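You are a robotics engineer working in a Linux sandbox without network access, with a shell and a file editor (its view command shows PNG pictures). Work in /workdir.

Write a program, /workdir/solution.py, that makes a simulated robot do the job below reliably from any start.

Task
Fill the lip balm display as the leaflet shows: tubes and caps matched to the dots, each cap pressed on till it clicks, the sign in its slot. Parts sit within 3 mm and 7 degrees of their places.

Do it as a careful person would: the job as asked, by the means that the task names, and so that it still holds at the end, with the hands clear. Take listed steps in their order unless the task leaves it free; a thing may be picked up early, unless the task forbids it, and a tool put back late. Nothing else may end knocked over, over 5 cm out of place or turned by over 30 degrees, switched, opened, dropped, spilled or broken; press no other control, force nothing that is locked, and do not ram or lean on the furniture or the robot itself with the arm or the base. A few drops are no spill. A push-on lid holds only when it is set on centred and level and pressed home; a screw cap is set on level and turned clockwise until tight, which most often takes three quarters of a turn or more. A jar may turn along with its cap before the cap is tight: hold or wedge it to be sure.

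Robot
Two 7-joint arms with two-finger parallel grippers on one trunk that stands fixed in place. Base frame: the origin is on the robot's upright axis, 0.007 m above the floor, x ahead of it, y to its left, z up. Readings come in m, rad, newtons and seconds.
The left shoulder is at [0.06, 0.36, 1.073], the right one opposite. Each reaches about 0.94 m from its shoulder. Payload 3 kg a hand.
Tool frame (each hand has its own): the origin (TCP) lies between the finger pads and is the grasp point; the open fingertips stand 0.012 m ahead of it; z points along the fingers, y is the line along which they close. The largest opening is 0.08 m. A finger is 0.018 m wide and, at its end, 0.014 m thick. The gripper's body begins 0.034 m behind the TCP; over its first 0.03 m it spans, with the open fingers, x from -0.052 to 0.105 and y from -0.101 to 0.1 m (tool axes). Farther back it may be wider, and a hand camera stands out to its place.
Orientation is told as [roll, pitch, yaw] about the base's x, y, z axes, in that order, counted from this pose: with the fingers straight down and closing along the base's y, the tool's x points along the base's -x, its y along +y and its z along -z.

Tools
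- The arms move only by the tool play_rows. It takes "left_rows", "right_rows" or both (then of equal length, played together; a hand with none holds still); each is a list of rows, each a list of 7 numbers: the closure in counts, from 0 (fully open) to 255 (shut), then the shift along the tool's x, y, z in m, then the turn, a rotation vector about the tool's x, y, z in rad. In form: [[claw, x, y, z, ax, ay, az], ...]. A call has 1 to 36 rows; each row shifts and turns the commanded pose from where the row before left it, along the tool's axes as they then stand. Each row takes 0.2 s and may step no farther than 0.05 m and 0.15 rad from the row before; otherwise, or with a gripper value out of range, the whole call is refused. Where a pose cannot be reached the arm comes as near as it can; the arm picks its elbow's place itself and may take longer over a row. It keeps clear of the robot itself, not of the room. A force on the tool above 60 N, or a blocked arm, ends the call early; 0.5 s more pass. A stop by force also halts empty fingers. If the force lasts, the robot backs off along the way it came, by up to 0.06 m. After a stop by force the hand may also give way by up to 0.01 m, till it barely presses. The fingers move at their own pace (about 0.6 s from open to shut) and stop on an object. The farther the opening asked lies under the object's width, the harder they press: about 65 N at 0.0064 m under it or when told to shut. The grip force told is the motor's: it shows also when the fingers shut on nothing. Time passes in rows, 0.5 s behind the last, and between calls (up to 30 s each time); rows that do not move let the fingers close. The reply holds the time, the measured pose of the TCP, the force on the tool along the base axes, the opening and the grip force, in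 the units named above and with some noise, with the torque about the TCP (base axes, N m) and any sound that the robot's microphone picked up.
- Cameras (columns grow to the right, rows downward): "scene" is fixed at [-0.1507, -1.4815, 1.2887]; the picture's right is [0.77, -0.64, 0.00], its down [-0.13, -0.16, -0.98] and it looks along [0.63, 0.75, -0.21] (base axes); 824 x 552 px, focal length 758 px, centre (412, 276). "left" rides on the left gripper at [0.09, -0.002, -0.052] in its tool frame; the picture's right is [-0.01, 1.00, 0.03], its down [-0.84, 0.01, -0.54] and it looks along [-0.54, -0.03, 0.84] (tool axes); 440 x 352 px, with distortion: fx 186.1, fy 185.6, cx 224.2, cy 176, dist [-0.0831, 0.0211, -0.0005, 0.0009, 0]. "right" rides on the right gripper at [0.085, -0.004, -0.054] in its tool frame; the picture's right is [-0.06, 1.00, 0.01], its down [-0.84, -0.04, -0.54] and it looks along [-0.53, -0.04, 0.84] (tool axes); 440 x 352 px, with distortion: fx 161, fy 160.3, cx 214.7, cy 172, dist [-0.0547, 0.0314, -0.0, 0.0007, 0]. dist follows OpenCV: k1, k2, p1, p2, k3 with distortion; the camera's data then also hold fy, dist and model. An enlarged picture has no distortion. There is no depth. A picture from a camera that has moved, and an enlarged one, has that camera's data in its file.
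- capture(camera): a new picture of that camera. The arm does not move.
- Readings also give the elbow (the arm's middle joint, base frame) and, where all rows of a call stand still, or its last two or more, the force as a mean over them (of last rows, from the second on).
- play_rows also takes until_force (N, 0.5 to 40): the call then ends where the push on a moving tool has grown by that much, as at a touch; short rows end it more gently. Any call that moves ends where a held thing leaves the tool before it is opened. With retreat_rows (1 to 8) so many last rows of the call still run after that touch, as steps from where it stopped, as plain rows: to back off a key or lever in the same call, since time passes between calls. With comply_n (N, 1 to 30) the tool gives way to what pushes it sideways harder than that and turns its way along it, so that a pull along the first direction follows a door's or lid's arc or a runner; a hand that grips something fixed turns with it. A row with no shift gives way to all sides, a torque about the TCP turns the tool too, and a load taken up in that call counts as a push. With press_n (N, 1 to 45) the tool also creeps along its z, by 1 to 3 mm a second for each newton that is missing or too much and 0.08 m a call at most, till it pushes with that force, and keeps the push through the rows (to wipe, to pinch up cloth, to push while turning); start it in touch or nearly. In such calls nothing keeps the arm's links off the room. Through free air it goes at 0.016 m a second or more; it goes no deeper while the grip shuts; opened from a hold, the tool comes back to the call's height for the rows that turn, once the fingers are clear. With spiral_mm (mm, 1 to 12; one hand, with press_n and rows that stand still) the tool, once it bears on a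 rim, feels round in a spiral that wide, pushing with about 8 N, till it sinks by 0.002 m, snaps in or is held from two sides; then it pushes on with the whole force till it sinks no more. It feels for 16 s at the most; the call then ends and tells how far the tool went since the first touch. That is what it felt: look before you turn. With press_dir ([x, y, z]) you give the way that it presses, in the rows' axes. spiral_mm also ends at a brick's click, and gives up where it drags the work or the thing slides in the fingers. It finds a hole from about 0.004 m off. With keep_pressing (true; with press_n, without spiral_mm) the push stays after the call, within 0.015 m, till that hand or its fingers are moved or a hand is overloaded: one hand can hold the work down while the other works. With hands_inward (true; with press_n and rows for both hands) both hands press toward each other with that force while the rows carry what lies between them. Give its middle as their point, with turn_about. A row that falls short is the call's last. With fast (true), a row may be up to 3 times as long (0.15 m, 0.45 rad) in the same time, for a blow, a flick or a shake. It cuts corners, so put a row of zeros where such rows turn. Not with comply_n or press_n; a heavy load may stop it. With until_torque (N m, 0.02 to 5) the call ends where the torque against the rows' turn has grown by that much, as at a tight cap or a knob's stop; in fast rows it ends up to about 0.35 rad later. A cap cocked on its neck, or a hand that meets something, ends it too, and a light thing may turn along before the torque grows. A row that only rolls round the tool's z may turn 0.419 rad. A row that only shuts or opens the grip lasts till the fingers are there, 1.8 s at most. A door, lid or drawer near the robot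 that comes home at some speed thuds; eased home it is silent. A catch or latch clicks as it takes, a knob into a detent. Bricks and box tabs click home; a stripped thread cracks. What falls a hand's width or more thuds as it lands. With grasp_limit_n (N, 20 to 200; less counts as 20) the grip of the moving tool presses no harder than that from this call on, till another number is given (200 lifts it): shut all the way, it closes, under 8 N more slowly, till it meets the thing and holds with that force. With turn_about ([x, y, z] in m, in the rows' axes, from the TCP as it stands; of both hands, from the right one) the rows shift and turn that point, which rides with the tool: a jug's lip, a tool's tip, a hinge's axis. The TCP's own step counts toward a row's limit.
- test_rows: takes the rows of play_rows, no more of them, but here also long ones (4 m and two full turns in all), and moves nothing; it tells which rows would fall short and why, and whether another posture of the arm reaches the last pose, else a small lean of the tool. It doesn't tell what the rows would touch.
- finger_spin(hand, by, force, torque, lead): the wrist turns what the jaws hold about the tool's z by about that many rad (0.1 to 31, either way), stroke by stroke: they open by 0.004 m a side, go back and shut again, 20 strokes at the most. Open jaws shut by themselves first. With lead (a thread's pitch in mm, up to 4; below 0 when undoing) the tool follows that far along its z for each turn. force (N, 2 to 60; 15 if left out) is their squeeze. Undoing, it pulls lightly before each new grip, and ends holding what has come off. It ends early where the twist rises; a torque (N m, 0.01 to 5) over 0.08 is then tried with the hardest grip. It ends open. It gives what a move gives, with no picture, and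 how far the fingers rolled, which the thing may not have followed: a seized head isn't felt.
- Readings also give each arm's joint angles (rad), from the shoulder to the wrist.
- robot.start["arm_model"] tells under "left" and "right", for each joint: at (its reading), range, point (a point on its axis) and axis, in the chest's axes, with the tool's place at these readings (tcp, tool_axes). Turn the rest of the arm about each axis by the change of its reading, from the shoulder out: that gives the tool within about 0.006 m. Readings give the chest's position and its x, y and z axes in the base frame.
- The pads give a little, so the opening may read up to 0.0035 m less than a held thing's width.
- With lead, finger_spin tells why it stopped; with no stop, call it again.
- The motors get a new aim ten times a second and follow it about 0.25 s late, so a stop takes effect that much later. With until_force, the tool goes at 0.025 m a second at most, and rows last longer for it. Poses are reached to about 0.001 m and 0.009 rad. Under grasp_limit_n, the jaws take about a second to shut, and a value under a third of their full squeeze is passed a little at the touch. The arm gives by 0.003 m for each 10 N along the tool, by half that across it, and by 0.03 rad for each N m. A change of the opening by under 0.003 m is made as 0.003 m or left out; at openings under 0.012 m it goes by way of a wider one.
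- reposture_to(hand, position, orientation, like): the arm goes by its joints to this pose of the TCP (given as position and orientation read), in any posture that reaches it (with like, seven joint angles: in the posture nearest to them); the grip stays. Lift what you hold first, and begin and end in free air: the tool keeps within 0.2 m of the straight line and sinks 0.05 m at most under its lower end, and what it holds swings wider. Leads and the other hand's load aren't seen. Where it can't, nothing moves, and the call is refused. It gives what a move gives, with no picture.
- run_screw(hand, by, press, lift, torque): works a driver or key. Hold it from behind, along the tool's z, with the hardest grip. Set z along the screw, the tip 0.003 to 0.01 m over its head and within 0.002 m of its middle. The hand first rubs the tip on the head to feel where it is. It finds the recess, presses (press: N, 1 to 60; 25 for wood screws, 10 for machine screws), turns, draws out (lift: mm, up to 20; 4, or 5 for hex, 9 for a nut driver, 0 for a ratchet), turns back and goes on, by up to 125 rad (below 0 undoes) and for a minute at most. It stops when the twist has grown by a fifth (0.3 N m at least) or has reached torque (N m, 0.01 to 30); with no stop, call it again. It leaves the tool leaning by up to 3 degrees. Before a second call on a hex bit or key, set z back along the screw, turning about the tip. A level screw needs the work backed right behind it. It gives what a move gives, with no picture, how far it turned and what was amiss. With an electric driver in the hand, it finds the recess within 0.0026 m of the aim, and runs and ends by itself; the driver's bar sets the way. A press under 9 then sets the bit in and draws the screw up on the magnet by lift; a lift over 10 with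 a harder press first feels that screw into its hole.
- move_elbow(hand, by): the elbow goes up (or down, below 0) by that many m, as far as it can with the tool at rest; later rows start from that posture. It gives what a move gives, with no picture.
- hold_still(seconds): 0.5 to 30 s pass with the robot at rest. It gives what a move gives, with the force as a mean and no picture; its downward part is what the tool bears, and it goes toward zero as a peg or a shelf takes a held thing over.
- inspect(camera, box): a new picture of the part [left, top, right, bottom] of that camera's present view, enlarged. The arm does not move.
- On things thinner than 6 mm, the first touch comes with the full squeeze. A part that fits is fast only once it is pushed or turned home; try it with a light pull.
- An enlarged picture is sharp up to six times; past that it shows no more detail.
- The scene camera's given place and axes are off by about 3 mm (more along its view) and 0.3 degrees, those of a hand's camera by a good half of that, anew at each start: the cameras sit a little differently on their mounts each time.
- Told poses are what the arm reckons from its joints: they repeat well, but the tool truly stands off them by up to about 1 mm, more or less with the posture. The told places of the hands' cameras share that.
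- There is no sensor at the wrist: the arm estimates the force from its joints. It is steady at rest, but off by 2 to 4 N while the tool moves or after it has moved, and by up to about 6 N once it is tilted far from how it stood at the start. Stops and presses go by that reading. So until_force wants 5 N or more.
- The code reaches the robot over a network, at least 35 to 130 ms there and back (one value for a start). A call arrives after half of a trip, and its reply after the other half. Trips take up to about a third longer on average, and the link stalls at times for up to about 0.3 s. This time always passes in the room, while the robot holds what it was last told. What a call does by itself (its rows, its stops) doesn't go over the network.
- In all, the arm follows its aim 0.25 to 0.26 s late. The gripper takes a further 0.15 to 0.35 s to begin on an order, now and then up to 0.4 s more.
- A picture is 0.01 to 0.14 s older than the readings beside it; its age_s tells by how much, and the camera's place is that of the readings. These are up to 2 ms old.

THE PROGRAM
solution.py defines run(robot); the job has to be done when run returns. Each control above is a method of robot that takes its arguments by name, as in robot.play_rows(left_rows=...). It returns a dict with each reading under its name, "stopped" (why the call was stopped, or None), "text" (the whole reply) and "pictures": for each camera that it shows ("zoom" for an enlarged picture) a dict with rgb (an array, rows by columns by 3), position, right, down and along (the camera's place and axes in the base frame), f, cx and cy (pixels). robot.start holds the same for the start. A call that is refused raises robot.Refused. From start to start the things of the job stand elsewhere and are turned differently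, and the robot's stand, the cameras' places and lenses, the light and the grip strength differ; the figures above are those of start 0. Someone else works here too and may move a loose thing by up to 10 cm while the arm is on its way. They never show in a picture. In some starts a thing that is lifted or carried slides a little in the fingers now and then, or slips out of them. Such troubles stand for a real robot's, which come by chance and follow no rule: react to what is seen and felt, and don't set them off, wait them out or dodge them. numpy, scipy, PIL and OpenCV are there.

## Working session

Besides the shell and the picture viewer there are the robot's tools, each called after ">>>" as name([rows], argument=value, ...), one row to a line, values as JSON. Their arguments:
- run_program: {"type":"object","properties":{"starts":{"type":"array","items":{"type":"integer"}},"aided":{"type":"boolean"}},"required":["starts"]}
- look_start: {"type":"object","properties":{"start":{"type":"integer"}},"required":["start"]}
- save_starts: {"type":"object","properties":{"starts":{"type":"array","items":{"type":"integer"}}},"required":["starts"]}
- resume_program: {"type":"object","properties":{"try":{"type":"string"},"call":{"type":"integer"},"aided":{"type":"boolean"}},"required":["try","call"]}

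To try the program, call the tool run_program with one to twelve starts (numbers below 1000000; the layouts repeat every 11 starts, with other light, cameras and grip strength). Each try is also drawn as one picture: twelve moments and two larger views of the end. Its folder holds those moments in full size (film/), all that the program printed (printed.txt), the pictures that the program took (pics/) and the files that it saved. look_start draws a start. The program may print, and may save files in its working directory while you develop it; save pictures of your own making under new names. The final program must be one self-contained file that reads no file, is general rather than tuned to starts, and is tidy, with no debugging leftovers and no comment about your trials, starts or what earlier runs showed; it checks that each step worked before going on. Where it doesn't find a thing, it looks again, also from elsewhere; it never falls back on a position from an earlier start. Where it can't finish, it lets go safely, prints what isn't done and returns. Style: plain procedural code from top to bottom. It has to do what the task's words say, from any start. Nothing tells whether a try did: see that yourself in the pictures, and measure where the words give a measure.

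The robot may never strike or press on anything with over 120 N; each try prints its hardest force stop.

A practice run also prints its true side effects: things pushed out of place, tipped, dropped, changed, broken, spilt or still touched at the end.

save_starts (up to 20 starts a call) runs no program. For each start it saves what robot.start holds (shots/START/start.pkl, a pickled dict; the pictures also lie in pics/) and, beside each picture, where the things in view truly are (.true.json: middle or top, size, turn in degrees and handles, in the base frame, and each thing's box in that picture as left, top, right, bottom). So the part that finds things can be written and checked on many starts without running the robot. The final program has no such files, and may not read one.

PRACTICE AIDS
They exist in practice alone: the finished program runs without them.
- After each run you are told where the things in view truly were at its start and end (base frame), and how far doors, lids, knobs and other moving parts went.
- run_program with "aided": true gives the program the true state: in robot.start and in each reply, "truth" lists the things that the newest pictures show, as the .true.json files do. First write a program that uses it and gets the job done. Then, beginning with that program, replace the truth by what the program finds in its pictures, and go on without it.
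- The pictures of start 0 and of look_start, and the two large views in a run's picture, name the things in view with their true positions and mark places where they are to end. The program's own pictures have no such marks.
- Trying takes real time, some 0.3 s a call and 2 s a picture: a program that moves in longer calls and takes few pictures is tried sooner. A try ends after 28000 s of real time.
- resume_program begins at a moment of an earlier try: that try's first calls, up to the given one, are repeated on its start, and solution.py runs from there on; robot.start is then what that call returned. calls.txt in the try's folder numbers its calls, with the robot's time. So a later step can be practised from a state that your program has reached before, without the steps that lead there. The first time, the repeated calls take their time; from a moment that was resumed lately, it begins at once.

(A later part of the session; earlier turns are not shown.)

```bash
cd /workdir && cat src/p4_scene.py
```

```text
# ---------------------------------------------------------------- what stands where
# world["loose"] holds the poses of the things that lie about, world["done"] names those in their places.

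def seat_of(thing):
    """A thing's pose in the finished display."""
    if thing == SIGN:
        point = (SLOT_X, 0, SLOT_TOP - SLOT_DEPTH)
    else:
        point = np.add(HOLES[thing[1]], (0, 0, TUBE_BODY * (thing[0] == "cap") - HOLE_DEPTH))
    return placed(world["stand"], point), world["stand"][1]


def known_poses():
    poses = {**world["loose"], **{thing: seat_of(thing) for thing in world["done"]}}
    for arm in arms.values():
        if arm["held"]:
            poses[arm["held"]] = from_frame(arm["at"], arm["in_hand"])
    return poses


def bounds_of(thing):
    """The corners of a thing's bounding box in its own nominal millimetres."""
    if thing == STAND:
        return corners(STAND_BLOCKS[0][0], (*STAND_BLOCKS[0][1][:2], SLOT_TOP))
    radius = RADIUS[thing[0]]
    half = SIGN_HALF_LENGTH if thing == SIGN else radius
    return corners((-radius, -half, 0), (radius, half, LENGTH[thing[0]]))


def solids(*left_out):
    """The known things as beads (x, y, z, radius) for the round ones and boxes (pose, low, high) for the rest."""
    beads, boxes = [np.zeros((0, 4))], []
    if world["stand"] and STAND not in left_out:
        boxes += [(world["stand"], size(low), size(high)) for low, high in STAND_BLOCKS]
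    for thing, pose in known_poses().items():
        if thing == SIGN and thing not in left_out:
            boxes.append((pose, *size(bounds_of(SIGN)[[0, -1]])))
        elif thing not in left_out:
            levels = np.linspace(5.5, LENGTH[thing[0]] - 5.5, int(LENGTH[thing[0]] / 6))
            centres = placed(pose, levels[:, None] * UP)
            beads.append(np.c_[centres, np.full(len(levels), size(RADIUS[thing[0]]))])
    return np.concatenate(beads), boxes


def hand_boxes(width):
    """The fingers (the first six) and the hand's body as boxes (low, high) in the tool frame."""
    finger = np.multiply(FINGER_BOXES, MM) + [0, width / 2, 0]
    return np.concatenate([finger, np.sort(finger * [1, -1, 1], axis=1), np.multiply(BODY_BOXES, MM)])


def hidden_test(*left_out):
    """A function that tells which points a view cannot see for the hands and the other known things."""
    beads, boxes = solids(*left_out)

    def hidden(view, points):
        sight, to_beads = points - view["eye"], beads[:, :3] - view["eye"]
        distance = np.linalg.norm(sight, axis=1, keepdims=True)
        along = sight / distance @ to_beads.T
        near = np.sum(to_beads ** 2, axis=1) - along ** 2 < (beads[:, 3] + 0.5 * MM) ** 2
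        poses, lows, highs = zip(*boxes, *view["hands"])
        origins, axes = (np.array(each) for each in zip(*poses))
        starts, ways = (view["eye"] - origins)[:, None] @ axes, sight @ axes + 1e-9
        a, b = (np.array(lows)[:, None] - starts) / ways, (np.array(highs)[:, None] - starts) / ways
        enters, leaves = np.minimum(a, b).max(axis=2), np.maximum(a, b).min(axis=2)
        return (np.any(near & (along > 0) & (along < distance + 4 * MM), axis=1)
                | np.any((enters < leaves) & (leaves > 0) & (enters < 0.995), axis=0))

    return hidden


def support_height(points):
    """The height of the mat or the stand under each point."""
    local = (points - world["stand"][0]) @ world["stand"][1]
    height = np.zeros(len(points))
    for low, high in size(STAND_BLOCKS):
        height[np.all((local[:, :2] > low[:2]) & (local[:, :2] < high[:2]), axis=1)] = high[2]
    return world["mat"] + height


# ---------------------------------------------------------------- finding things

def guess_stand(view):
    """Find the pattern of the seven dots.  Returns the stand's pose and its apparent scale, or None."""
    spots = {colour: size(np.subtract(hole, (DOT_AHEAD, 0, 0))) for colour, hole in HOLES.items()}
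    wanted = {colour: complex(*spot[:2]) for colour, spot in spots.items()}
    seen = {}
    for colour, spot in spots.items():
        seen[colour] = []
        for blob in blobs(view, colour, 4):
            point = on_level(view, blob.mean(axis=0), world["mat"] + spot[2])
            if 0.1 < len(blob) / (np.pi * (size(DOT_RADIUS) * pixels_per_metre(view, point)) ** 2) < 2.5:
                seen[colour].append(complex(*point[:2]))
    best, best_score = None, 3.0
    for one, two in combinations(HOLES, 2):
        for a, b in product(seen[one], seen[two]):
            factor = (b - a) / (wanted[two] - wanted[one])
            origin = a - factor * wanted[one]
            if 0.8 < abs(factor) < 1.25:
                misses = [min([abs(point - origin - factor * wanted[colour]) for point in seen[colour]], default=1)
                          for colour in HOLES]
                score = np.sum(np.exp(-(np.array(misses) / 0.005) ** 2))
                if score > best_score:
                    pose = np.array([origin.real, origin.imag, world["mat"]]), yawed(np.angle(factor))
                    best, best_score = (pose, abs(factor)), score
    return best


def measure_kit(views):
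    """Measure the mat's height and the kit's scale from the stand as both cameras see it."""
    guesses = [(view, guess_stand(view)) for view in views]
    guesses = [(view, *guess) for view, guess in guesses if guess]
    if len({view["arm"]["name"] for view, _, _ in guesses}) < 2:
        return False
    sights = [unit(placed(pose, (0, 0, 40)) - view["eye"]) for view, pose, _ in guesses]
    across = [np.eye(3) - np.outer(sight, sight) for sight in sights]
    middle = np.linalg.solve(sum(across), sum(each @ view["eye"] for each, (view, _, _) in zip(across, guesses)))
    view, pose, factor = guesses[0]
    scale = world["scale"] * factor * (view["eye"][2] - middle[2]) / (view["eye"] - placed(pose, (0, 0, 40)))[2]
    pose = middle - 40 * MM * scale * UP, pose[1]

    def outline(numbers, seen_by):
        offset = numbers[5:] * seen_by["arm"]["side"]
        axes = yawed(numbers[3]) @ pose[1] * (1 + numbers[4]) * scale / world["scale"]
        return stand_outline((pose[0] + numbers[:3] + offset, axes))

    spread = [0.005] * 3 + [0.05, 0.03] + [1.2 * MM] * 3
    numbers, share, _ = fit_outline([view for view, _, _ in guesses], outline, spread, 0.004, hidden_test(STAND))
    if share < 0.6:
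        return False
    world["stand"] = pose[0] + numbers[:3], yawed(numbers[3]) @ pose[1]
    world["mat"], world["scale"] = world["stand"][0][2], scale * (1 + numbers[4])
    return True


def follow_stand(views):
    """Measure the stand's pose anew, wherever it now is.  Returns how far it has gone, or None if it isn't seen."""
    before = world["stand"]
    for view in [None] + views:
        guess = guess_stand(view) if view else ((np.r_[before[0][:2], world["mat"]], before[1]), 1.0)
        if guess:
            world["stand"] = guess[0]
            pose, share = fit_pose(views, STAND, guess[0], (0.004, 0.004, MM), (0, 0, 0.04), 0.004)
            if share > 0.6:
                world["stand"] = pose
                return np.abs(placed(pose, bounds_of(STAND)) - placed(before, bounds_of(STAND))).max()
    world["stand"] = before
    return None


def colour_scores(views, thing, feet, axes, hidden=None):
    """For each guess at a round part: how well its colour fills just that silhouette, and how much is in sight."""
    radius, length = size(RADIUS[thing[0]]), size(COLOURED_LENGTH[thing[0]])
    inner = [(u, v, 0) for u in (-0.65, 0, 0.65) for v in (-0.8, -0.4, 0, 0.4, 0.8)]
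    outer = [(u, v, 0) for u in (-1.45, 1.45) for v in (-0.6, 0, 0.6)]
    outer += [(u, v, v) for u in (-0.5, 0, 0.5) for v in (-1, 1)]
    u, v, beyond = np.array(inner + outer).T
    inside, outside, in_sight = np.zeros((3, len(feet)))
    for view in views:
        centres = feet + axes * length / 2
        sight = unit(centres - view["eye"])
        sideways = unit(np.cross(axes, sight))
        end_on = np.abs(np.sum(axes * sight, axis=1, keepdims=True))
        extent = length / 2 * np.sqrt(1 - end_on ** 2) + radius * end_on * np.sqrt(np.maximum(1 - u ** 2, 0))
        points = (centres[:, None] + (radius * u)[:, None] * sideways[:, None]
                  + (v * extent + 0.45 * radius * beyond)[..., None] * np.cross(sight, sideways)[:, None])
        pixels = project(view, points)
        match = sample(np.float32(colour_mask(view, thing[1])), pixels)
        shown = in_picture(view, pixels)
        if hidden and shown.any():
            shown[shown] = ~hidden(view, (points - radius * sight[:, None])[shown])
        weight = shown[:, :len(inner)].mean(axis=1)
        inside += (match * shown)[:, :len(inner)].mean(axis=1)
        outside += (match * shown)[:, len(inner):].mean(axis=1) * weight
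        in_sight += weight
    return (inside - outside) / (in_sight + 0.15), in_sight


def part_guesses(views, thing):
    """Where a part could stand or lie, going by the patches of its colour: rows of (foot, axis)."""
    radius, length = size(RADIUS[thing[0]]), size(COLOURED_LENGTH[thing[0]])
    level_axes = np.array([yawed(angle)[:, 0] for angle in np.arange(0, 360, 15) * DEG])
    guesses = [np.r_[seat_of((thing[0], colour))[0], UP][None] for colour in HOLES
               if (("tube", colour) in world["done"]) == (thing[0] == "cap")]
    for view in views:
        for blob in blobs(view, thing[1]):
            middle = on_level(view, blob.mean(axis=0), world["mat"] + length / 2)
            if not 0.3 < len(blob) / (radius * pixels_per_metre(view, middle)) ** 2 < 40:
                continue
            for level in world["mat"] + size([0] + [high[2] for _, high in STAND_BLOCKS[:2]]):
                middles = np.array([on_level(view, blob.mean(axis=0), level + share * length)
                                    for share in np.linspace(0.1, 0.9, 9)])
                feet = np.c_[middles[:, :2], np.full(len(middles), level)]
                guesses.append(np.c_[feet, np.tile(UP, (len(feet), 1))][np.abs(support_height(feet) - level) < MM])
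                middle = on_level(view, blob.mean(axis=0), level + radius)
                if abs(support_height(middle[None])[0] - level) < MM:
                    guesses.append(np.c_[middle - level_axes * length / 2, level_axes])
    guesses = np.concatenate(guesses + [np.zeros((0, 6))])
    return guesses[guesses[:, 0] < FARTHEST]


def is_upright(pose):
    return pose[1][2, 2] > 0.9


def fit_resting(views, thing, pose, search):
    """Refine the pose of a thing that rests on something level."""
    if thing == SIGN:
        return fit_pose(views, SIGN, pose, (search, search, MM), (0.004, 0.1, 0.08), search, (0, 0, SIGN_HEIGHT))
    turning = 0.0 if is_upright(pose) else (0.15, 0.15, 0)
    return fit_pose(views, thing, pose, (search, search, MM), turning, search, (0, 0, LENGTH[thing[0]] / 2))


def find_part(views, thing):
    guesses = part_guesses(views, thing)
    if not len(guesses):
        return None
    scores, _ = colour_scores(views, thing, guesses[:, :3], guesses[:, 3:])
    guesses = guesses[np.argsort(-scores - 0.2 * guesses[:, 5])[:80]]
    scores, in_sight = colour_scores(views, thing, guesses[:, :3], guesses[:, 3:], hidden_test(thing))
    scores += 0.12 * guesses[:, 5] - 0.15 * np.clip(2 - in_sight, 0, 2)
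    found, tried = [], []
    for i in np.argsort(-scores):
        if scores[i] < max(0.3, scores.max() - 0.12) or len(tried) == 3:
            break
        if all(np.linalg.norm(guesses[i, :3] - each) > 0.006 for each in tried):
            tried.append(guesses[i, :3])
            pose, share = fit_resting(views, thing, (guesses[i, :3], rotation_between(UP, guesses[i, 3:])), 0.004)
            found.append((share + scores[i], share, pose))
    _, share, pose = max(found, key=lambda each: each[0], default=(0, 0, None))
    return pose if share > 0.3 else None


def find_sign(views):
    """Find the standing sign by the long green stripe at its top."""
    found = []
    for view in views:
        for blob in blobs(view, "stripe", 15):
            points = on_level(view, blob, world["mat"] + size(SIGN_HEIGHT - SIGN_STRIPE / 2))
            along = np.linalg.svd(points - points.mean(axis=0), full_matrices=False)[2][0]
            along *= np.sign(along[1])
            spread = (points - points.mean(axis=0)) @ along
            if not 0.9 < np.ptp(spread) / size(SIGN_HALF_LENGTH) < 2.4:
                continue
            for offset in (spread.min() + size(SIGN_HALF_LENGTH), spread.max() - size(SIGN_HALF_LENGTH)):
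                foot = np.r_[(points.mean(axis=0) + offset * along)[:2], world["mat"]]
                found.append(fit_resting(views, SIGN, (foot, yawed(np.arctan2(-along[0], along[1]))), 0.005))
    pose, share = max(found, key=lambda each: each[1], default=(None, 0))
    return pose if share > 0.5 else None


def presence(views, thing, pose):
    """How clearly a thing's colour shows where it should be, or None if that place is out of sight."""
    if thing != SIGN:
        score, in_sight = colour_scores(views, thing, pose[0][None], pose[1][None, :, 2], hidden_test(thing))
        return score[0] if in_sight[0] > 0.6 else None
    stripe = placed(pose, np.linspace((0, -66, 85), (0, 66, 85), 20))
    matches = []
    for view in views:
        pixels = project(view, stripe)
        nearby = cv2.dilate(colour_map(view, "stripe"), np.ones((7, 7), np.uint8))
        matches.extend(sample(nearby, pixels[None])[0][in_picture(view, pixels) & ~hidden_test(SIGN)(view, stripe)])
    return np.mean(matches) if len(matches) > 12 else None


def review(views, near):
    """Check that the loose things in sight are still there, and refine those near a point."""
    for thing, pose in list(world["loose"].items()):
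        score = presence(views, thing, pose)
        if score is not None and score < 0.1:
            raise RuntimeError(f"the {named(thing)} is no longer where it was")
        if score is not None and np.linalg.norm(pose[0] - near) < 0.15:
            refined, share = fit_resting(views, thing, pose, 0.003)
            if share > 0.6:
                world["loose"][thing] = refined


def calibrate_camera(robot, arm):
    """Correct the camera's given place by where it sees the hand's own pads."""
    for x, y in ((0.55, 0.17), (0.58, 0.22), (0.52, 0.20)):
        travel(robot, arm, (np.array([x, arm["side"] * y, 0.95]), tool_axes(0, -30 * DEG)))
        view = look(robot, arm, np.concatenate([stroke[0] for stroke in pad_outline(arm["at"], arm["width"])]))
        numbers, share, _ = fit_outline(
            [view], lambda n, _: pad_outline(shifted(view["tool"], view["axes"] @ n), arm["width"]),
            (MM, MM, 3 * MM), 0.006, lambda _, points: np.zeros(len(points), bool))
        if share > 0.85:
            arm["camera_shift"] = -arm["camera_axes"] @ numbers
            return


def overview(robot, arm, place, band):
    """Three pictures side by side of a band of the work top."""
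    arm["claw"] = 0
    travel(robot, arm, (np.multiply(place, (1, arm["side"], 1)), tool_axes(0)))
    views = []
    for aside in (0.0, -0.22, 0.22):
        y = arm["at"][0][1] + aside
        frame = np.array([(band[0], y, 0), (band[1], y, 0.09), (band[1], y - 0.13, 0.03), (band[1], y + 0.13, 0.03)])
        views.append(look(robot, arm, frame + world["mat"] * UP, 0.005))
        if world["stand"] is None and aside == 0:
            balance_white(views[0])
    return views


def find_things(views):
    """Find each thing that is not yet in its place.  The second round knows what hides what."""
    wanted = [SIGN] + [(kind, colour) for kind in ("tube", "cap") for colour in HOLES]
    wanted = [thing for thing in wanted if thing not in world["done"]]
    world["loose"] = {}
    for thing in wanted + wanted:
        pose = find_sign(views) if thing == SIGN else find_part(views, thing)
        world["loose"].pop(thing, None)
        if pose:
            world["loose"][thing] = pose
    return len(world["loose"]) == len(wanted)


def survey(robot):
    """Find the stand and all the loose things, looking from more places while one is missing."""
    world["views"] = views = []
    for number, lookout in enumerate(LOOKOUTS):
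        for arm in arms.values():
            views += overview(robot, arm, *lookout)
        if number == 0 or world["stand"] is None and not measure_kit(views):
            continue
        if follow_stand(views) is not None and find_things(views):
            break
    if world["stand"] is None:
        raise RuntimeError("the stand was not found")
    things = {**known_poses(), STAND: world["stand"]}
    world["far"] = max(world["far"], *(placed(pose, bounds_of(thing))[:, 0].max() for thing, pose in things.items()))
```

```bash
cd /workdir && cat src/p5_plan.py src/debug.py
```

```text
# ---------------------------------------------------------------- choosing grasps
# A pose's cost grows as the arm nears the end of its reach or the hand comes close to something.

def obstacles(near, *left_out):
    """The known things around a point as rows of (x, y, z, radius)."""
    beads, boxes = solids(*left_out)
    spots = [beads]
    for (origin, axes), low, high in boxes:
        counts = ((high - low) / (0.007, 0.007, 0.025)).astype(int) + 2
        x, y, z = (np.linspace(*each) for each in zip(low, high, counts))
        points = origin + np.array(list(product(x, y, z[1:]))) @ axes.T
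        spots.append(np.c_[points, np.zeros(len(points))])
    spots = np.concatenate(spots)
    return spots[np.linalg.norm(spots[:, :2] - near[:2], axis=1) < 0.19]


def stretch(arm, point, pointing):
    """How far the arm's two long links must reach for this place of the tool; they span 0.719 m."""
    wrist = point - 0.207 * pointing - arm["shoulder"]
    along = wrist @ pointing
    return np.hypot(np.sqrt(max(wrist @ wrist - along ** 2, 0)) - 0.088, along)


def clearance(arm, pose, width, spots):
    """The hand's least distance from the spots, the mat and the leaflet that leans behind the kit."""
    camera = arm["camera_place"] + (0.004, 0, -0.005)
    boxes = np.concatenate([hand_boxes(width), [[camera - 0.015, camera + 0.015]]])
    middles, halves = boxes.mean(axis=1), (boxes[:, 1] - boxes[:, 0]) / 2

    def room(origin, normal):
        local = normal @ pose[1]
        return (pose[0] - origin) @ normal + middles @ local - halves @ np.abs(local)

    over_mat = room(world["mat"] * UP, UP)[len(FINGER_BOXES) * 2:].min()
    before_leaflet = room(np.array([world["far"] + 0.035, 0, world["mat"]]), unit(np.array([-1, 0, 0.4]))).min()
    local = (spots[:, :3] - pose[0]) @ pose[1]
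    close = local[:, 2] < 0.035
    outside = np.maximum(np.abs(local[close, None] - middles) - halves, 0)
    gaps = np.sqrt(np.sum(outside ** 2, axis=2).min(axis=1)) - spots[close, 3]
    return min(over_mat, before_leaflet, gaps.min(initial=1.0))


def pose_cost(arm, pose, width, spots):
    above = raised_to(pose, world["mat"] + 0.19)
    reach = max(stretch(arm, each[0], pose[1][:, 2]) for each in (pose, above))
    if reach > 0.712 or pose[1][2, 2] > -0.35:
        return np.inf
    wrist = abs(wrist_turn(arm, pose)[1])
    gap = clearance(arm, pose, width, spots) if wrist < 148 * DEG else 0.0
    if gap < 1.5 * MM:
        return np.inf
    return (max(reach - 0.685, 0) / 0.018) ** 2 + (max(0.011 - gap, 0) / 0.0035) ** 2 + (wrist / (150 * DEG)) ** 4


def grasp_at(nominal_mm, axes):
    """A thing's pose in the tool frame when the pads' middle is on this point of it, with the tool at these axes."""
    return in_frame((size(nominal_mm) - PAD_MIDDLE * MM * axes[:, 2], axes), (np.zeros(3), np.eye(3)))


def best_holding(arm, pose, in_hand, width, spots):
    """The cheapest way round a part's axis to hold it at this pose: (cost, the tool's pose)."""
    axis = pose[1][:, 2]
    axes = rotation_between(UP, axis) @ yawed(0 if is_upright(pose) else np.arctan2(axis[1], axis[0]))
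    best = np.inf, None
    for spin in np.arange(0, 360, 10 if is_upright(pose) else 180) * DEG:
        tool = tool_holding((pose[0], axes @ yawed(spin)), in_hand)
        tips = tool[0][2] + 12.2 * MM * tool[1][2, 2] - PAD_HALF_WIDTH * MM * abs(tool[1][2, 0])
        tool = shifted(tool, max(pose[0][2] - size(CAP_RADIUS) * (not is_upright(pose)) + 2 * MM - tips, 0) * UP)
        best = min(best, (pose_cost(arm, tool, width, spots), tool), key=lambda each: each[0])
    return best


def opening(kind, spare):
    return 2 * size(RADIUS[kind]) + spare


def plan_part(thing, goal):
    """The best grasp that serves both for picking a part up and for standing it at the goal: (cost, arm, pose)."""
    kind, pose = thing[0], world["loose"][thing]
    here, there = obstacles(pose[0], thing), obstacles(goal[0], thing, ("tube", thing[1]))
    best = np.inf, None, None
    for tilt, height, arm in product(sorted(range(-65, 60, 5), key=abs), GRASP_HEIGHTS[kind], arms.values()):
        cost = (tilt / 25) ** 2 + GRASP_HEIGHTS[kind].index(height) * 0.5
        if cost < best[0]:
            in_hand = grasp_at((0, 0, height), tool_axes(0, tilt * DEG))
            picking, tool = best_holding(arm, pose, in_hand, opening(kind, PICK_SPARE), here)
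            if cost + picking < best[0]:
                cost += picking + best_holding(arm, goal, in_hand, opening(kind, RELEASE_SPARE), there)[0]
                best = min(best, (cost, arm, tool), key=lambda each: each[0])
    return best


def plan_press(cap, working_arm):
    """The best pose for shut fingertips on top of a cap: (cost, arm, pose)."""
    seat = seat_of(cap)
    spots = obstacles(seat[0], cap, ("tube", cap[1]))
    best = np.inf, None, None
    for tilt, arm in product(sorted(range(-30, 35, 5), key=abs), arms.values()):
        cost = (tilt / 10) ** 2 + 4 * (arm is not working_arm)
        if cost < best[0]:
            axes = tool_axes(0, tilt * DEG)
            touching = np.array([6.0 * np.sign(tilt), 0, 12.2]) * MM
            in_hand = in_frame((size(CAP_LENGTH) * UP - axes @ touching, axes), (np.zeros(3), np.eye(3)))
            pressing, tool = best_holding(arm, seat, in_hand, 0.0, spots)
            best = min(best, (cost + pressing, arm, tool), key=lambda each: each[0])
    return best


def slot_entry(lean, depth):
    """The sign's pose when it leans toward the robot and reaches this far (m) into the slot."""
    mouth = placed(world["stand"], (SLOT_X, 0, SLOT_TOP))
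    axes = world["stand"][1] @ turn([0, -lean, 0])
    return mouth - depth * axes[:, 2], axes


def best_lean(arm, in_hand):
    """The least costly lean at which this arm can bring the held sign into the slot: (cost, lean)."""
    spots = obstacles(seat_of(SIGN)[0], SIGN)
    options = []
    for degrees in (0, 3, 8, 12, 16, 20):
        depth = size(SLOT_DEPTH if degrees <= 3 else 12)
        tool = tool_holding(slot_entry(degrees * DEG, depth), in_hand)
        cost = pose_cost(arm, tool, SIGN_OPENING, spots) + degrees / 3 + 6 * (degrees > 3)
        options.append((cost, degrees * DEG))
    return min(options)


def plan_sign():
    """The best pinch on the sign's top edge: (cost, arm, pose, the sign's pose in the hand)."""
    pose = world["loose"][SIGN]
    spots = obstacles(pose[0], SIGN)
    top_edge = size(np.linspace((0, -SIGN_HALF_LENGTH, SIGN_HEIGHT), (0, SIGN_HALF_LENGTH, SIGN_HEIGHT), 29))
    best = np.inf, None, None, None
    for tilt, along, side, arm in product(range(-30, 35, 10), (0, -25, 25, -50, 50), (-90, 90), arms.values()):
        point = (0, along, SIGN_HEIGHT - 9.5)
        in_hand = grasp_at(point, tool_axes(side * DEG, tilt * DEG))
        for lean in range(-16, 28, 4):
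            cost = (tilt / 25) ** 2 + (along / 60) ** 2 + (lean / 11) ** 2
            if cost >= best[0]:
                continue
            tool = tool_holding(turned_about(pose, placed(pose, point), -lean * DEG * pose[1][:, 1]), in_hand)
            edge = from_frame(tool, in_hand)
            edge = np.c_[edge[0] + top_edge @ edge[1].T, np.zeros(len(top_edge))]
            cost += pose_cost(arm, tool, SIGN_OPENING, np.concatenate([spots, edge]))
            if cost < best[0]:
                best = min(best, (cost + best_lean(arm, in_hand)[0], arm, tool, in_hand), key=lambda each: each[0])
    return best


def is_bare_mat(views, point):
    """Whether a patch around the point is plain and pale in the views that show it."""
    patch = point + np.array(list(product(np.linspace(-0.02, 0.02, 11), np.linspace(-0.02, 0.02, 11), [0])))
    hidden, verdicts = hidden_test(), []
    for view in views:
        pixels = project(view, patch)
        shown = in_picture(view, pixels) & ~hidden(view, patch)
        if shown.mean() > 0.7:
            _, saturation, value = sample(view["hsv"], pixels[None])[0][shown].T
            verdicts.append(saturation.max() < 0.2 and value.min() > 0.65 * np.median(value))
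    return bool(verdicts) and all(verdicts)


def free_place(*left_out):
    """An upright pose on bare mat with room around it, as near as can be to where both arms reach with ease."""
    spots = obstacles(np.array([0.7, 0.0]), *left_out)
    options = []
    for x, y in product(np.arange(0.62, 0.78, 0.015), np.arange(-0.14, 0.15, 0.02)):
        room = np.linalg.norm(spots[:, :2] - (x, y), axis=1).min(initial=1.0)
        options.append((np.hypot(x - 0.68, y) + 5 * max(0.06 - room, 0), x, y, room))
    for _, x, y, room in sorted(options):
        point = np.array([x, y, world["mat"]])
        if room > 0.03 and is_bare_mat(world["views"], point):
            return point, np.eye(3)
    raise RuntimeError("there is no free place on the mat")


# ================================================================ DEBUG (not part of the final program)
import pickle, time, traceback, copy
np.set_printoptions(precision=2, suppress=True, linewidth=200)
SNAPS, LAST = [], {}
def _log(*a): print(f"[{LAST.get('clock', 0):.0f}]", *a)
_note = note
def note(reply):
    LAST['clock'] = reply['clock']
    if 'truth' in reply: LAST['truth'] = reply['truth']
    first = reply['text'].split('\n')
    odd = [l for l in first if any(k in l.lower() for k in ('click', 'thud', 'sound', 'short', 'left the', 'leaves', 'crack', 'heard'))]
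    if odd: _log('   REPLY', [l[:200] for l in odd])
    elif reply['stopped'] and 'force on the tool changed' not in reply['stopped']: _log('   STOP', reply['stopped'])
    _note(reply)
_look = look
def look(robot, arm, points, margin=0.01):
    v = _look(robot, arm, points, margin)
    SNAPS.append(copy.deepcopy(({k: x for k, x in world.items() if k != 'views'}, arms, arm['name'], traceback.extract_stack()[-3].name + '>' + traceback.extract_stack()[-2].name, LAST.get('clock'))))
    return v
def _wrap(name, show):
    f = globals()[name]
    def g(*a, **k):
        r = f(*a, **k)
        try:
            s = show(r, *a, **k)
            if s: _log(name, f'#{len(SNAPS) - 1}', s)
        except Exception as e: _log(name, 'show failed', repr(e))
        return r
    globals()[name] = g
def _tool(arm, pose):
    if pose is None: return 'None'
    z = pose[1][:, 2]
    return f"{arm['name']} p={pose[0] * 1e3} spin={np.degrees(sum(wrist_turn(arm, pose))):.0f} tilt={np.degrees(angle_between(z, -UP)):.0f} stretch={stretch(arm, pose[0], z):.3f}"
def _inhand(arm):
    p, R = arm['in_hand']; return f"in_hand={p * 1e3} ang={np.degrees(np.arctan2(R[0, 2], -R[2, 2])):.1f}"
_wrap('calibrate_camera', lambda r, robot, arm: f"{arm['name']} {arm['camera_shift'] * 1e3}")
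_wrap('survey', lambda r, robot: f"mat={world['mat']:.4f} k={world['scale']:.4f} stand={world['stand'][0] * 1e3} {np.degrees(yaw_of(world['stand'][1])):.1f} loose={len(world['loose'])} lying={[t for t, p in world['loose'].items() if not is_upright(p)]}")
_wrap('plan_part', lambda r, thing, goal: f"{thing} cost={r[0]:.1f} {_tool(r[1], r[2])}")
_wrap('plan_press', lambda r, cap, w: f"{cap} cost={r[0]:.1f} {_tool(r[1], r[2])}")
_wrap('plan_sign', lambda r: f"cost={r[0]:.1f} {_tool(r[1], r[2])} {r[3][0] * 1e3} lean={np.degrees(best_lean(r[1], r[3])[1]):.0f}")
_wrap('take', lambda r, robot, arm, thing, in_hand=None: f"{thing} w={arm['width'] * 1e3:.1f} {_inhand(arm)}")
_wrap('measure_in_hand', lambda r, arm, view: _inhand(arm))
_wrap('measure_sign_in_hand', lambda r, robot, arm: f"{r} {_inhand(arm)}")
_wrap('line_up', lambda r, robot, arm: f"off={(held_pose(arm)[0] - r) * 1e3} vs seat={(r - mouth_of(arm['held'])) * 1e3} {_tool(arm, arm['at'])}")
_wrap('push_in', lambda r, robot, arm, mouth, depth: f"{r} off={(held_pose(arm)[0] - mouth) / world['scale'] * 1e3} F={arm['force']}")
_wrap('feel_in', lambda r, robot, arm: 'spiral')
_wrap('confirm_seated', lambda r, robot, arm, thing, tol: f"{thing} {(r[0] - seat_of(thing)[0]) * 1e3} {np.degrees(r[1][:2, 2])}")
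_wrap('press_cap', lambda r, robot, w, cap: f"{cap} ok")
_wrap('do_sign', lambda r, robot: 'done' if SIGN in world['done'] else f"not right {(world['loose'][SIGN][0] - seat_of(SIGN)[0]) * 1e3} {np.degrees(world['loose'][SIGN][1][:2, 2])}")
_play = play
def play(robot, arm, poses, step=0.046, still=0, **options):
    r = _play(robot, arm, poses, step, still, **options)
    if step == 0.0012: _log('   press', arm['force'], arm['at'][0] * 1e3)
    return r
_run = run
def run(robot):
    t = time.time()
    try: _run(robot)
    finally:
        pickle.dump(SNAPS, open('snaps.pkl', 'wb')); _log('real', round(time.time() - t), 'cpu', round(time.process_time()), 'pictures', len(SNAPS))
```

```bash
cd /workdir && cat src/p6_steps.py
```

```text
# ---------------------------------------------------------------- handling

def look_at(robot, arm, poses, margin=0.01):
    """A picture that frames these things, given as {thing: pose}."""
    return look(robot, arm, np.concatenate([placed(pose, bounds_of(thing)) for thing, pose in poses.items()]), margin)


def approach(robot, arm, thing, grasp, width):
    """Bring the open hand down to a grasp, looking twice on the way, and correct it by what is seen."""
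    park(robot, other_arm(arm))
    planned = world["loose"][thing]
    arm["claw"] = claw_for(width)
    travel(robot, arm, grasp)
    around = planned[0] + 0.03 * UP + corners((-0.08, -0.08, 0), (0.08, 0.08, 0))
    review([look(robot, arm, np.r_[around, placed(planned, bounds_of(thing))])], planned[0])
    for height in (0.03, 0.0):
        seen = world["loose"][thing]
        if thing == SIGN:
            grasp = from_frame(seen, in_frame(planned, grasp))
        else:
            grasp = shifted(grasp, np.subtract(*[placed(pose, (0, 0, LENGTH[thing[0]] * 0.7)) for pose in (seen, planned)]))
        planned = seen
        if clearance(arm, grasp, width, obstacles(seen[0], thing)) < 0.5 * MM:
            raise RuntimeError(f"there is no room for the hand at the {named(thing)}")
        if height:
            move(robot, arm, [raised_to(grasp, arm["aim"][0][2] - 0.01), shifted(grasp, height * UP)], 0.03)
            pose, share = fit_resting([look_at(robot, arm, {thing: seen}, 0.012)], thing, seen, 0.005)
            if share < 0.4:
                raise RuntimeError(f"the {named(thing)} is not under the hand")
            world["loose"][thing] = pose
    play(robot, arm, [shifted(arm["aim"], (grasp[0] - arm["at"][0]) * (1, 1, 0) - 0.004 * UP)], still=1)
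    if lower_till_touch(robot, arm, arm["aim"][0][2] - grasp[0][2], 8) and arm["at"][0][2] > grasp[0][2] + 3 * MM:
        raise RuntimeError(f"the hand met something on its way down to the {named(thing)}")


def take(robot, arm, thing, in_hand=None):
    """Shut the fingers on the thing between them and lift it clear."""
    set_fingers(robot, arm, 0.0, grasp_limit_n=22)
    if not 0.6 < arm["width"] / opening(thing[0], 0) < (5 if thing == SIGN else 1.2):
        raise RuntimeError(f"the fingers did not close on the {named(thing)}")
    pose = world["loose"].pop(thing)
    if in_hand is None:
        place, axes = in_frame(arm["at"], pose)
        in_hand = place * (1, 0, 1), rotation_between(axes[:, 2], unit(axes[:, 2] * (1, 0, 1))) @ axes
    arm["held"], arm["in_hand"] = thing, in_hand
    way = pose[1][:, 2] if is_upright(pose) else UP
    move(robot, arm, [shifted(arm["aim"], 0.03 * way)], 0.006)


def let_go(robot, arm, width):
    arm["held"] = None
    set_fingers(robot, arm, width)


def measure_in_hand(arm, view):
    """Find how a part sits between the pads, which hold it in their middle plane but may have let it slide."""
    thing, hidden = arm["held"], hidden_test(arm["held"])
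    before = from_frame(view["tool"], arm["in_hand"])
    x, y, z = view["tool"][1].T
    axis, pads = before[1][:, 2], view["tool"][0] + PAD_MIDDLE * MM * z

    def adjusted(pose, numbers):
        return shifted(turned_about(pose, pads, numbers[3] * y), numbers[:3] @ [x, y, z])

    results = []
    for slide, swing in sorted(product((0, -6, -12, 6, -20), (0, -12, 12)), key=lambda each: np.abs(each).sum()):
        start = shifted(turned_about(before, pads, swing * DEG * y), slide * MM * axis)
        numbers, share, _ = fit_outline([view], lambda n, _: outline_of(thing, adjusted(start, n), view),
                                        (2 * MM, 0.5 * MM, 2 * MM, 0.04), 0.003, hidden)
        results.append((share, adjusted(start, numbers)))
        if share > 0.8:
            break
    share, pose = max(results, key=lambda each: each[0])
    if share < 0.45:
        raise RuntimeError(f"the {named(thing)} is not seen in the hand")
    arm["in_hand"] = in_frame(view["tool"], pose)


def straight_over(arm, point):
    """The tool's pose that brings the held part upright with its lower end at this point."""
    axes = arm["aim"][1]
    axis = axes @ arm["in_hand"][1][:, 2]
    if angle_between(axis, UP) > 1.2 * DEG:
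        axes = rotation_between(axis, UP) @ axes
    return point - axes @ arm["in_hand"][0], axes


def carry_over(robot, arm, goal):
    """Carry the held part to above an upright pose, with the hand turned so that it has room there."""
    thing = arm["held"]
    spots = obstacles(goal[0], thing, ("tube", thing[1]))
    _, tool = best_holding(arm, goal, arm["in_hand"], opening(thing[0], RELEASE_SPARE), spots)
    if tool is None:
        raise RuntimeError(f"the {named(thing)} cannot be put in place as it is held")
    travel(robot, arm, tool)


def held_pose(arm):
    return from_frame(arm["at"], arm["in_hand"])


def check_stand(view):
    """Measure the stand anew.  Returns whether it is still where the hand was sent for it."""
    gone = follow_stand([view])
    if gone is None:
        raise RuntimeError("the stand is not seen")
    return gone < 0.008


def measure_standing(view, thing):
    """The pose of a tube or a cap in the display, where it may lean a little."""
    pose, share = fit_pose([view], thing, seat_of(thing), (MM, MM, MM) if thing[0] == "tube" else 2.5 * MM,
                           (0.04, 0.04, 0), 0.005)
    if share < 0.45:
        raise RuntimeError(f"the {named(thing)} is not seen in its place")
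    return pose


def mouth_of(thing, view=None):
    """Where a part's lower end goes in: the hole's mouth for a tube, the top of its tube for a cap."""
    tube = "tube", thing[1]
    if thing == tube:
        return placed(world["stand"], HOLES[thing[1]])
    return placed(measure_standing(view, tube) if view else seat_of(tube), (0, 0, TUBE_LENGTH))


def line_up(robot, arm):
    """Hold the part just over its hole or tube, correcting by sight.  Returns that mouth's place."""
    thing = arm["held"]
    for _ in range(3):
        move(robot, arm, [straight_over(arm, mouth_of(thing) + 0.007 * UP)], 0.03)
        view = look_at(robot, arm, {STAND: world["stand"], thing: held_pose(arm)}, 0.0)
        if not check_stand(view):
            raise RuntimeError("the stand has moved")
        if thing[0] == "cap":
            view = look_at(robot, arm, {thing: held_pose(arm), ("tube", thing[1]): seat_of(("tube", thing[1]))}, 0.004)
        measure_in_hand(arm, view)
        mouth = mouth_of(thing, view)
        off = mouth - held_pose(arm)[0]
        if angle_between(held_pose(arm)[1][:, 2], UP) < 2.5 * DEG and -0.012 < off[2] < -0.004:
            break
    for _ in range(2):
        off = mouth - held_pose(arm)[0]
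        if np.linalg.norm(off[:2]) > 0.2 * MM:
            play(robot, arm, [shifted(arm["aim"], off * (1, 1, 0) - 1.6 * MM * UP)], still=2)
    return mouth


def push_in(robot, arm, mouth, depth):
    """Lower the held thing till it touches.  Returns whether it went in below the mouth by about this depth."""
    for force in (6, 10):
        lower_till_touch(robot, arm, held_pose(arm)[0][2] - mouth[2] + depth + 4 * MM, force)
        reached = mouth[2] - held_pose(arm)[0][2]
        if reached < 2 * MM or reached > depth - 2.5 * MM:
            break
    return reached > depth - 2.5 * MM


def feel_in(robot, arm):
    """Search for the opening in a small spiral under a light push."""
    down = (-UP @ arm["aim"][1]).tolist()
    play(robot, arm, [], still=3, press_n=9, spiral_mm=3, press_dir=down)
    arm["aim"] = arm["at"][0], arm["aim"][1]


def fit_part(robot, arm):
    """Put the held tube into its hole, or the held cap on its tube, and let go."""
    thing = arm["held"]
    for _ in range(3):
        carry_over(robot, arm, seat_of(thing))
        view = look_at(robot, arm, {STAND: world["stand"], thing: held_pose(arm)})
        measure_in_hand(arm, view)
        if check_stand(view):
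            break
    review([view], seat_of(thing)[0])
    depth = size(HOLE_DEPTH if thing[0] == "tube" else TUBE_LENGTH - TUBE_BODY - 1)
    for attempt in range(4):
        mouth = line_up(robot, arm)
        if push_in(robot, arm, mouth, depth):
            break
        if attempt:
            feel_in(robot, arm)
            if push_in(robot, arm, mouth, depth):
                break
        rise(robot, arm, max(mouth[2] - held_pose(arm)[0][2], 0) + 0.01)
    else:
        raise RuntimeError(f"the {named(thing)} would not go in")
    let_go(robot, arm, opening(thing[0], RELEASE_SPARE))
    world["done"].add(thing)
    rise(robot, arm, 0.035)


def confirm_seated(robot, arm, thing, tolerance):
    """Look whether a tube or cap is down in its place.  Returns its pose."""
    try:
        pose = measure_standing(look_at(robot, arm, {thing: seat_of(thing)}, 0.012), thing)
        if pose[0][2] - seat_of(thing)[0][2] > tolerance:
            raise RuntimeError(f"the {named(thing)} stands too high")
    except RuntimeError:
        world["done"].discard(thing)
        raise
    return pose


def press_cap(robot, working_arm, cap):
    """Press a cap down with the shut fingertips, harder in stages, till it clicks."""
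    _, arm, tool = plan_press(cap, working_arm)
    if tool is None:
        raise RuntimeError(f"the {named(cap)} cannot be reached for pressing")
    park(robot, other_arm(arm))
    above = shifted(tool, 0.03 * UP)
    if Rotation.from_matrix(arm["aim"][1].T @ tool[1]).magnitude() > 0.3 or np.linalg.norm(arm["aim"][0] - above[0]) > 0.03:
        travel(robot, arm, tool)
    move(robot, arm, [above], 0.03)
    seen = confirm_seated(robot, arm, cap, 0.005)
    tool = shifted(tool, placed(seen, (0, 0, CAP_LENGTH)) - placed(seat_of(cap), (0, 0, CAP_LENGTH)))
    arm["claw"] = 255
    move(robot, arm, [above, above, shifted(tool, 0.004 * UP)], 0.01)
    unloaded, clicks = arm["force"][2], world["clicks"]
    if not lower_till_touch(robot, arm, 0.014, 6):
        raise RuntimeError(f"the fingertips missed the {named(cap)}")
    # The arm gives twice as much along the tool as across it; this way of giving yields an upright push.
    give = -0.15 * MM * (UP + tool[1][:, 2] * tool[1][2, 2])
    start = arm["aim"]
    for _ in range(9):
        push = arm["force"][2] - unloaded
        if world["clicks"] > clicks or push > 49:
            break
        if play(robot, arm, [shifted(arm["aim"], give * min(11, 52 - push))], 0.0012, still=2):
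            break
    play(robot, arm, [start, shifted(start, 0.03 * UP)], 0.006, still=2)
    if world["clicks"] == clicks:
        raise RuntimeError(f"the {named(cap)} did not click")
    world["clicked"].add(cap)


def set_down(robot, arm, goal):
    """Stand the held part upright on the mat and let go."""
    thing = arm["held"]
    carry_over(robot, arm, goal)
    view = look_at(robot, arm, {thing: held_pose(arm), ("cap", "red"): goal}, 0.03)
    measure_in_hand(arm, view)
    review([view], goal[0])
    move(robot, arm, [straight_over(arm, goal[0] + 0.007 * UP)], 0.03)
    measure_in_hand(arm, look_at(robot, arm, {thing: held_pose(arm)}))
    move(robot, arm, [straight_over(arm, goal[0] + 0.004 * UP)])
    lower_till_touch(robot, arm, 0.012, 5)
    world["loose"][thing] = np.r_[held_pose(arm)[0][:2], world["mat"]], np.eye(3)
    let_go(robot, arm, opening(thing[0], PICK_SPARE))
    rise(robot, arm, 0.035)


def do_part(robot, candidates):
    """Bring one of these parts into the display, by way of the mat if no one grasp serves for the whole way."""
    plans = []
    for thing in candidates:
        plans.append((*plan_part(thing, seat_of(thing)), thing))
        if plans[-1][0] < 4:
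            break
    cost, arm, grasp, thing = min(plans, key=lambda plan: plan[0])
    goal = None
    if cost > 6 and thing not in world["relayed"]:
        place = free_place(thing)
        relay = plan_part(thing, place)
        if relay[0] + 3 < cost:
            (cost, arm, grasp), goal = relay, place
    if cost == np.inf:
        raise RuntimeError(f"no grasp was found for the {named(thing)}")
    approach(robot, arm, thing, grasp, opening(thing[0], PICK_SPARE))
    take(robot, arm, thing)
    if goal:
        set_down(robot, arm, goal)
        world["relayed"].add(thing)
        return
    clicks = world["clicks"]
    fit_part(robot, arm)
    if thing[0] == "tube":
        confirm_seated(robot, arm, thing, 0.003)
    elif world["clicks"] > clicks:
        world["clicked"].add(thing)
    else:
        press_cap(robot, arm, thing)


# ---------------------------------------------------------------- the sign

def watch_slot(robot, watcher):
    """Put the free hand's camera in front of the stand."""
    place = placed(world["stand"], (0, 0, 0)) + (-0.21, watcher["side"] * 0.11, 0.17)
    toward = seat_of(SIGN)[0] - place
    watcher["claw"] = 0
    travel(robot, watcher, (place, tool_axes(np.arctan2(toward[1], toward[0]), 0.25)))


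def view_of_sign(robot, arm, pose):
    """A picture of the sign and the stand.  Its camera is shifted to agree with the stand's known pose."""
    view = look_at(robot, arm, {STAND: world["stand"], SIGN: pose}, 0.008)
    seen, share = fit_pose([view], STAND, world["stand"], 0.003, (0, 0, 0.01), 0.004)
    if share < 0.5:
        raise RuntimeError("the stand is not seen")
    view["eye"] = view["eye"] + seat_of(SIGN)[0] - placed(seen, (SLOT_X, 0, SLOT_TOP - SLOT_DEPTH))
    return view


def measure_sign_in_hand(robot, arm):
    """Find how the sign sits between the pads from the front, and the stand from the holding hand."""
    if not check_stand(look_at(robot, arm, {STAND: world["stand"]})):
        return False
    before = held_pose(arm)
    view = view_of_sign(robot, other_arm(arm), before)
    hidden, (x, y, z) = hidden_test(SIGN), before[1].T

    def adjusted(numbers):
        return shifted(turned_about(before, arm["at"][0], numbers[2] * x), numbers[0] * y + numbers[1] * z)

    numbers, share, _ = fit_outline([view], lambda n, _: sign_outline(adjusted(n), view), (0.006, 0.006, 0.1), 0.012, hidden)
    if share < 0.4:
        raise RuntimeError("the sign is not seen in the hand")
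    arm["in_hand"] = in_frame(arm["at"], adjusted(numbers))
    return True


def insert_sign(robot, arm):
    """Lower the held sign into its slot, leaning if the arm cannot reach otherwise, and let go."""
    for _ in range(3):
        cost, lean = best_lean(arm, arm["in_hand"])
        if cost == np.inf:
            raise RuntimeError("the slot is out of reach")
        travel(robot, arm, tool_holding(slot_entry(lean, 0), arm["in_hand"]))
        watch_slot(robot, other_arm(arm))
        if measure_sign_in_hand(robot, arm):
            break
    depth = size(SLOT_DEPTH) if lean < 4 * DEG else size(2 * SLOT_HALF_WIDTH - SIGN_THICKNESS - 0.6) / np.tan(lean)
    for aside in (0, 0, 1.2, -1.2, 2.4, -2.4):
        move(robot, arm, [tool_holding(slot_entry(lean, -0.008), arm["in_hand"])], 0.02)
        if not measure_sign_in_hand(robot, arm):
            raise RuntimeError("the stand has moved")
        entry = shifted(slot_entry(lean, 0), aside * MM * world["stand"][1][:, 1])
        move(robot, arm, [tool_holding(shifted(entry, 0.005 * entry[1][:, 2]), arm["in_hand"])])
        play(robot, arm, [shifted(arm["aim"], entry[0] + 0.003 * entry[1][:, 2] - held_pose(arm)[0])], still=2)
        way = -(0.003 + depth + 0.004 * (lean < 4 * DEG)) * entry[1][:, 2]
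        play(robot, arm, [shifted(arm["aim"], way)], 0.004, until_force=6)
        reached = (entry[0] - held_pose(arm)[0]) @ entry[1][:, 2]
        if reached > min(depth - 3 * MM, 0.012):
            break
        move(robot, arm, [shifted(arm["aim"], (max(reached, 0) + 0.008) * entry[1][:, 2])], 0.01)
    else:
        raise RuntimeError("the sign would not go into its slot")
    world["loose"][SIGN] = held_pose(arm)
    let_go(robot, arm, SIGN_OPENING)
    move(robot, arm, [shifted(arm["aim"], 0.035 * entry[1][:, 2])], 0.01)


def do_sign(robot):
    """Move the sign into its slot and look whether it stands right; if not, it is taken again from there."""
    cost, arm, grasp, in_hand = plan_sign()
    if cost == np.inf:
        raise RuntimeError("no grasp was found for the sign")
    approach(robot, arm, SIGN, grasp, SIGN_OPENING)
    take(robot, arm, SIGN, in_hand)
    insert_sign(robot, arm)
    views = [view_of_sign(robot, each, world["loose"][SIGN]) for each in arms.values()]
    fits = [fit_pose(views, SIGN, start, (0.003, 0.002, 0.008), (0.03, 0.15, 0.02), 0.008)
            for start in (world["loose"][SIGN], seat_of(SIGN))]
    pose, share = max(fits, key=lambda each: each[1])
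    if share < 0.4:
        raise RuntimeError("the sign is not seen in its slot")
    world["loose"][SIGN] = pose
    off = placed(pose, (0, 0, SIGN_HEIGHT / 2)) - placed(seat_of(SIGN), (0, 0, SIGN_HEIGHT / 2))
    if np.linalg.norm(off) < 2.5 * MM and angle_between(pose[1][:, 2], UP) < 5.5 * DEG:
        del world["loose"][SIGN]
        world["done"].add(SIGN)


# ---------------------------------------------------------------- the job

def is_finished(thing):
    return thing in world["done"] and (thing[0] != "cap" or thing in world["clicked"])


def work_on(robot, things):
    """Take one of these things a step toward its place."""
    unpressed = [thing for thing in things if thing in world["done"]]
    found = [thing for thing in things if thing in world["loose"]]
    if unpressed:
        press_cap(robot, None, unpressed[0])
    elif not found:
        raise RuntimeError("not found: " + ", ".join(named(thing) for thing in things))
    elif found == [SIGN]:
        do_sign(robot)
    else:
        do_part(robot, sorted(found, key=lambda thing: thing not in world["relayed"]))


def clear_hands(robot):
    """Set down whatever is held and draw both hands back."""
    for arm in sorted(arms.values(), key=lambda each: each["held"] is not None):
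        try:
            if arm["held"] and arm["held"] != SIGN:
                set_down(robot, arm, free_place())
            elif not arm["held"] and 0.5 * MM < arm["width"] < 0.02 and arm["claw"] == 255:
                let_go(robot, arm, arm["width"] + PICK_SPARE)
            park(robot, arm)
        except (RuntimeError, robot.Refused) as trouble:
            print("While clearing the hands:", trouble)


def run(robot):
    # The mat's height and the kit's scale begin as rough guesses, which the first survey replaces.
    world.update(mat=0.75, scale=1.0, stand=None, far=0.0, loose={}, done=set(), clicked=set(), relayed=set(), clicks=0)
    start_arms(robot)
    surveyed, troubles = False, 0
    for step in LEAFLET_STEPS:
        for _ in range(3 * len(step) + 8):
            remaining = [thing for thing in step if not is_finished(thing)]
            if not remaining:
                break
            try:
                if not surveyed:
                    for arm in arms.values():
                        if not arm["camera_shift"].any():
                            calibrate_camera(robot, arm)
                    survey(robot)
                    surveyed = True
                work_on(robot, remaining)
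            except (RuntimeError, robot.Refused) as trouble:
                print("Trouble:", trouble)
                troubles, surveyed = troubles + 1, False
                clear_hands(robot)
                if troubles > 5:
                    break
        if not all(is_finished(thing) for thing in step):
            break
    clear_hands(robot)
    missing = [named(thing) for step in LEAFLET_STEPS for thing in step if not is_finished(thing)]
    print("Not done: " + ", ".join(missing) if missing else "The display is filled.")
```

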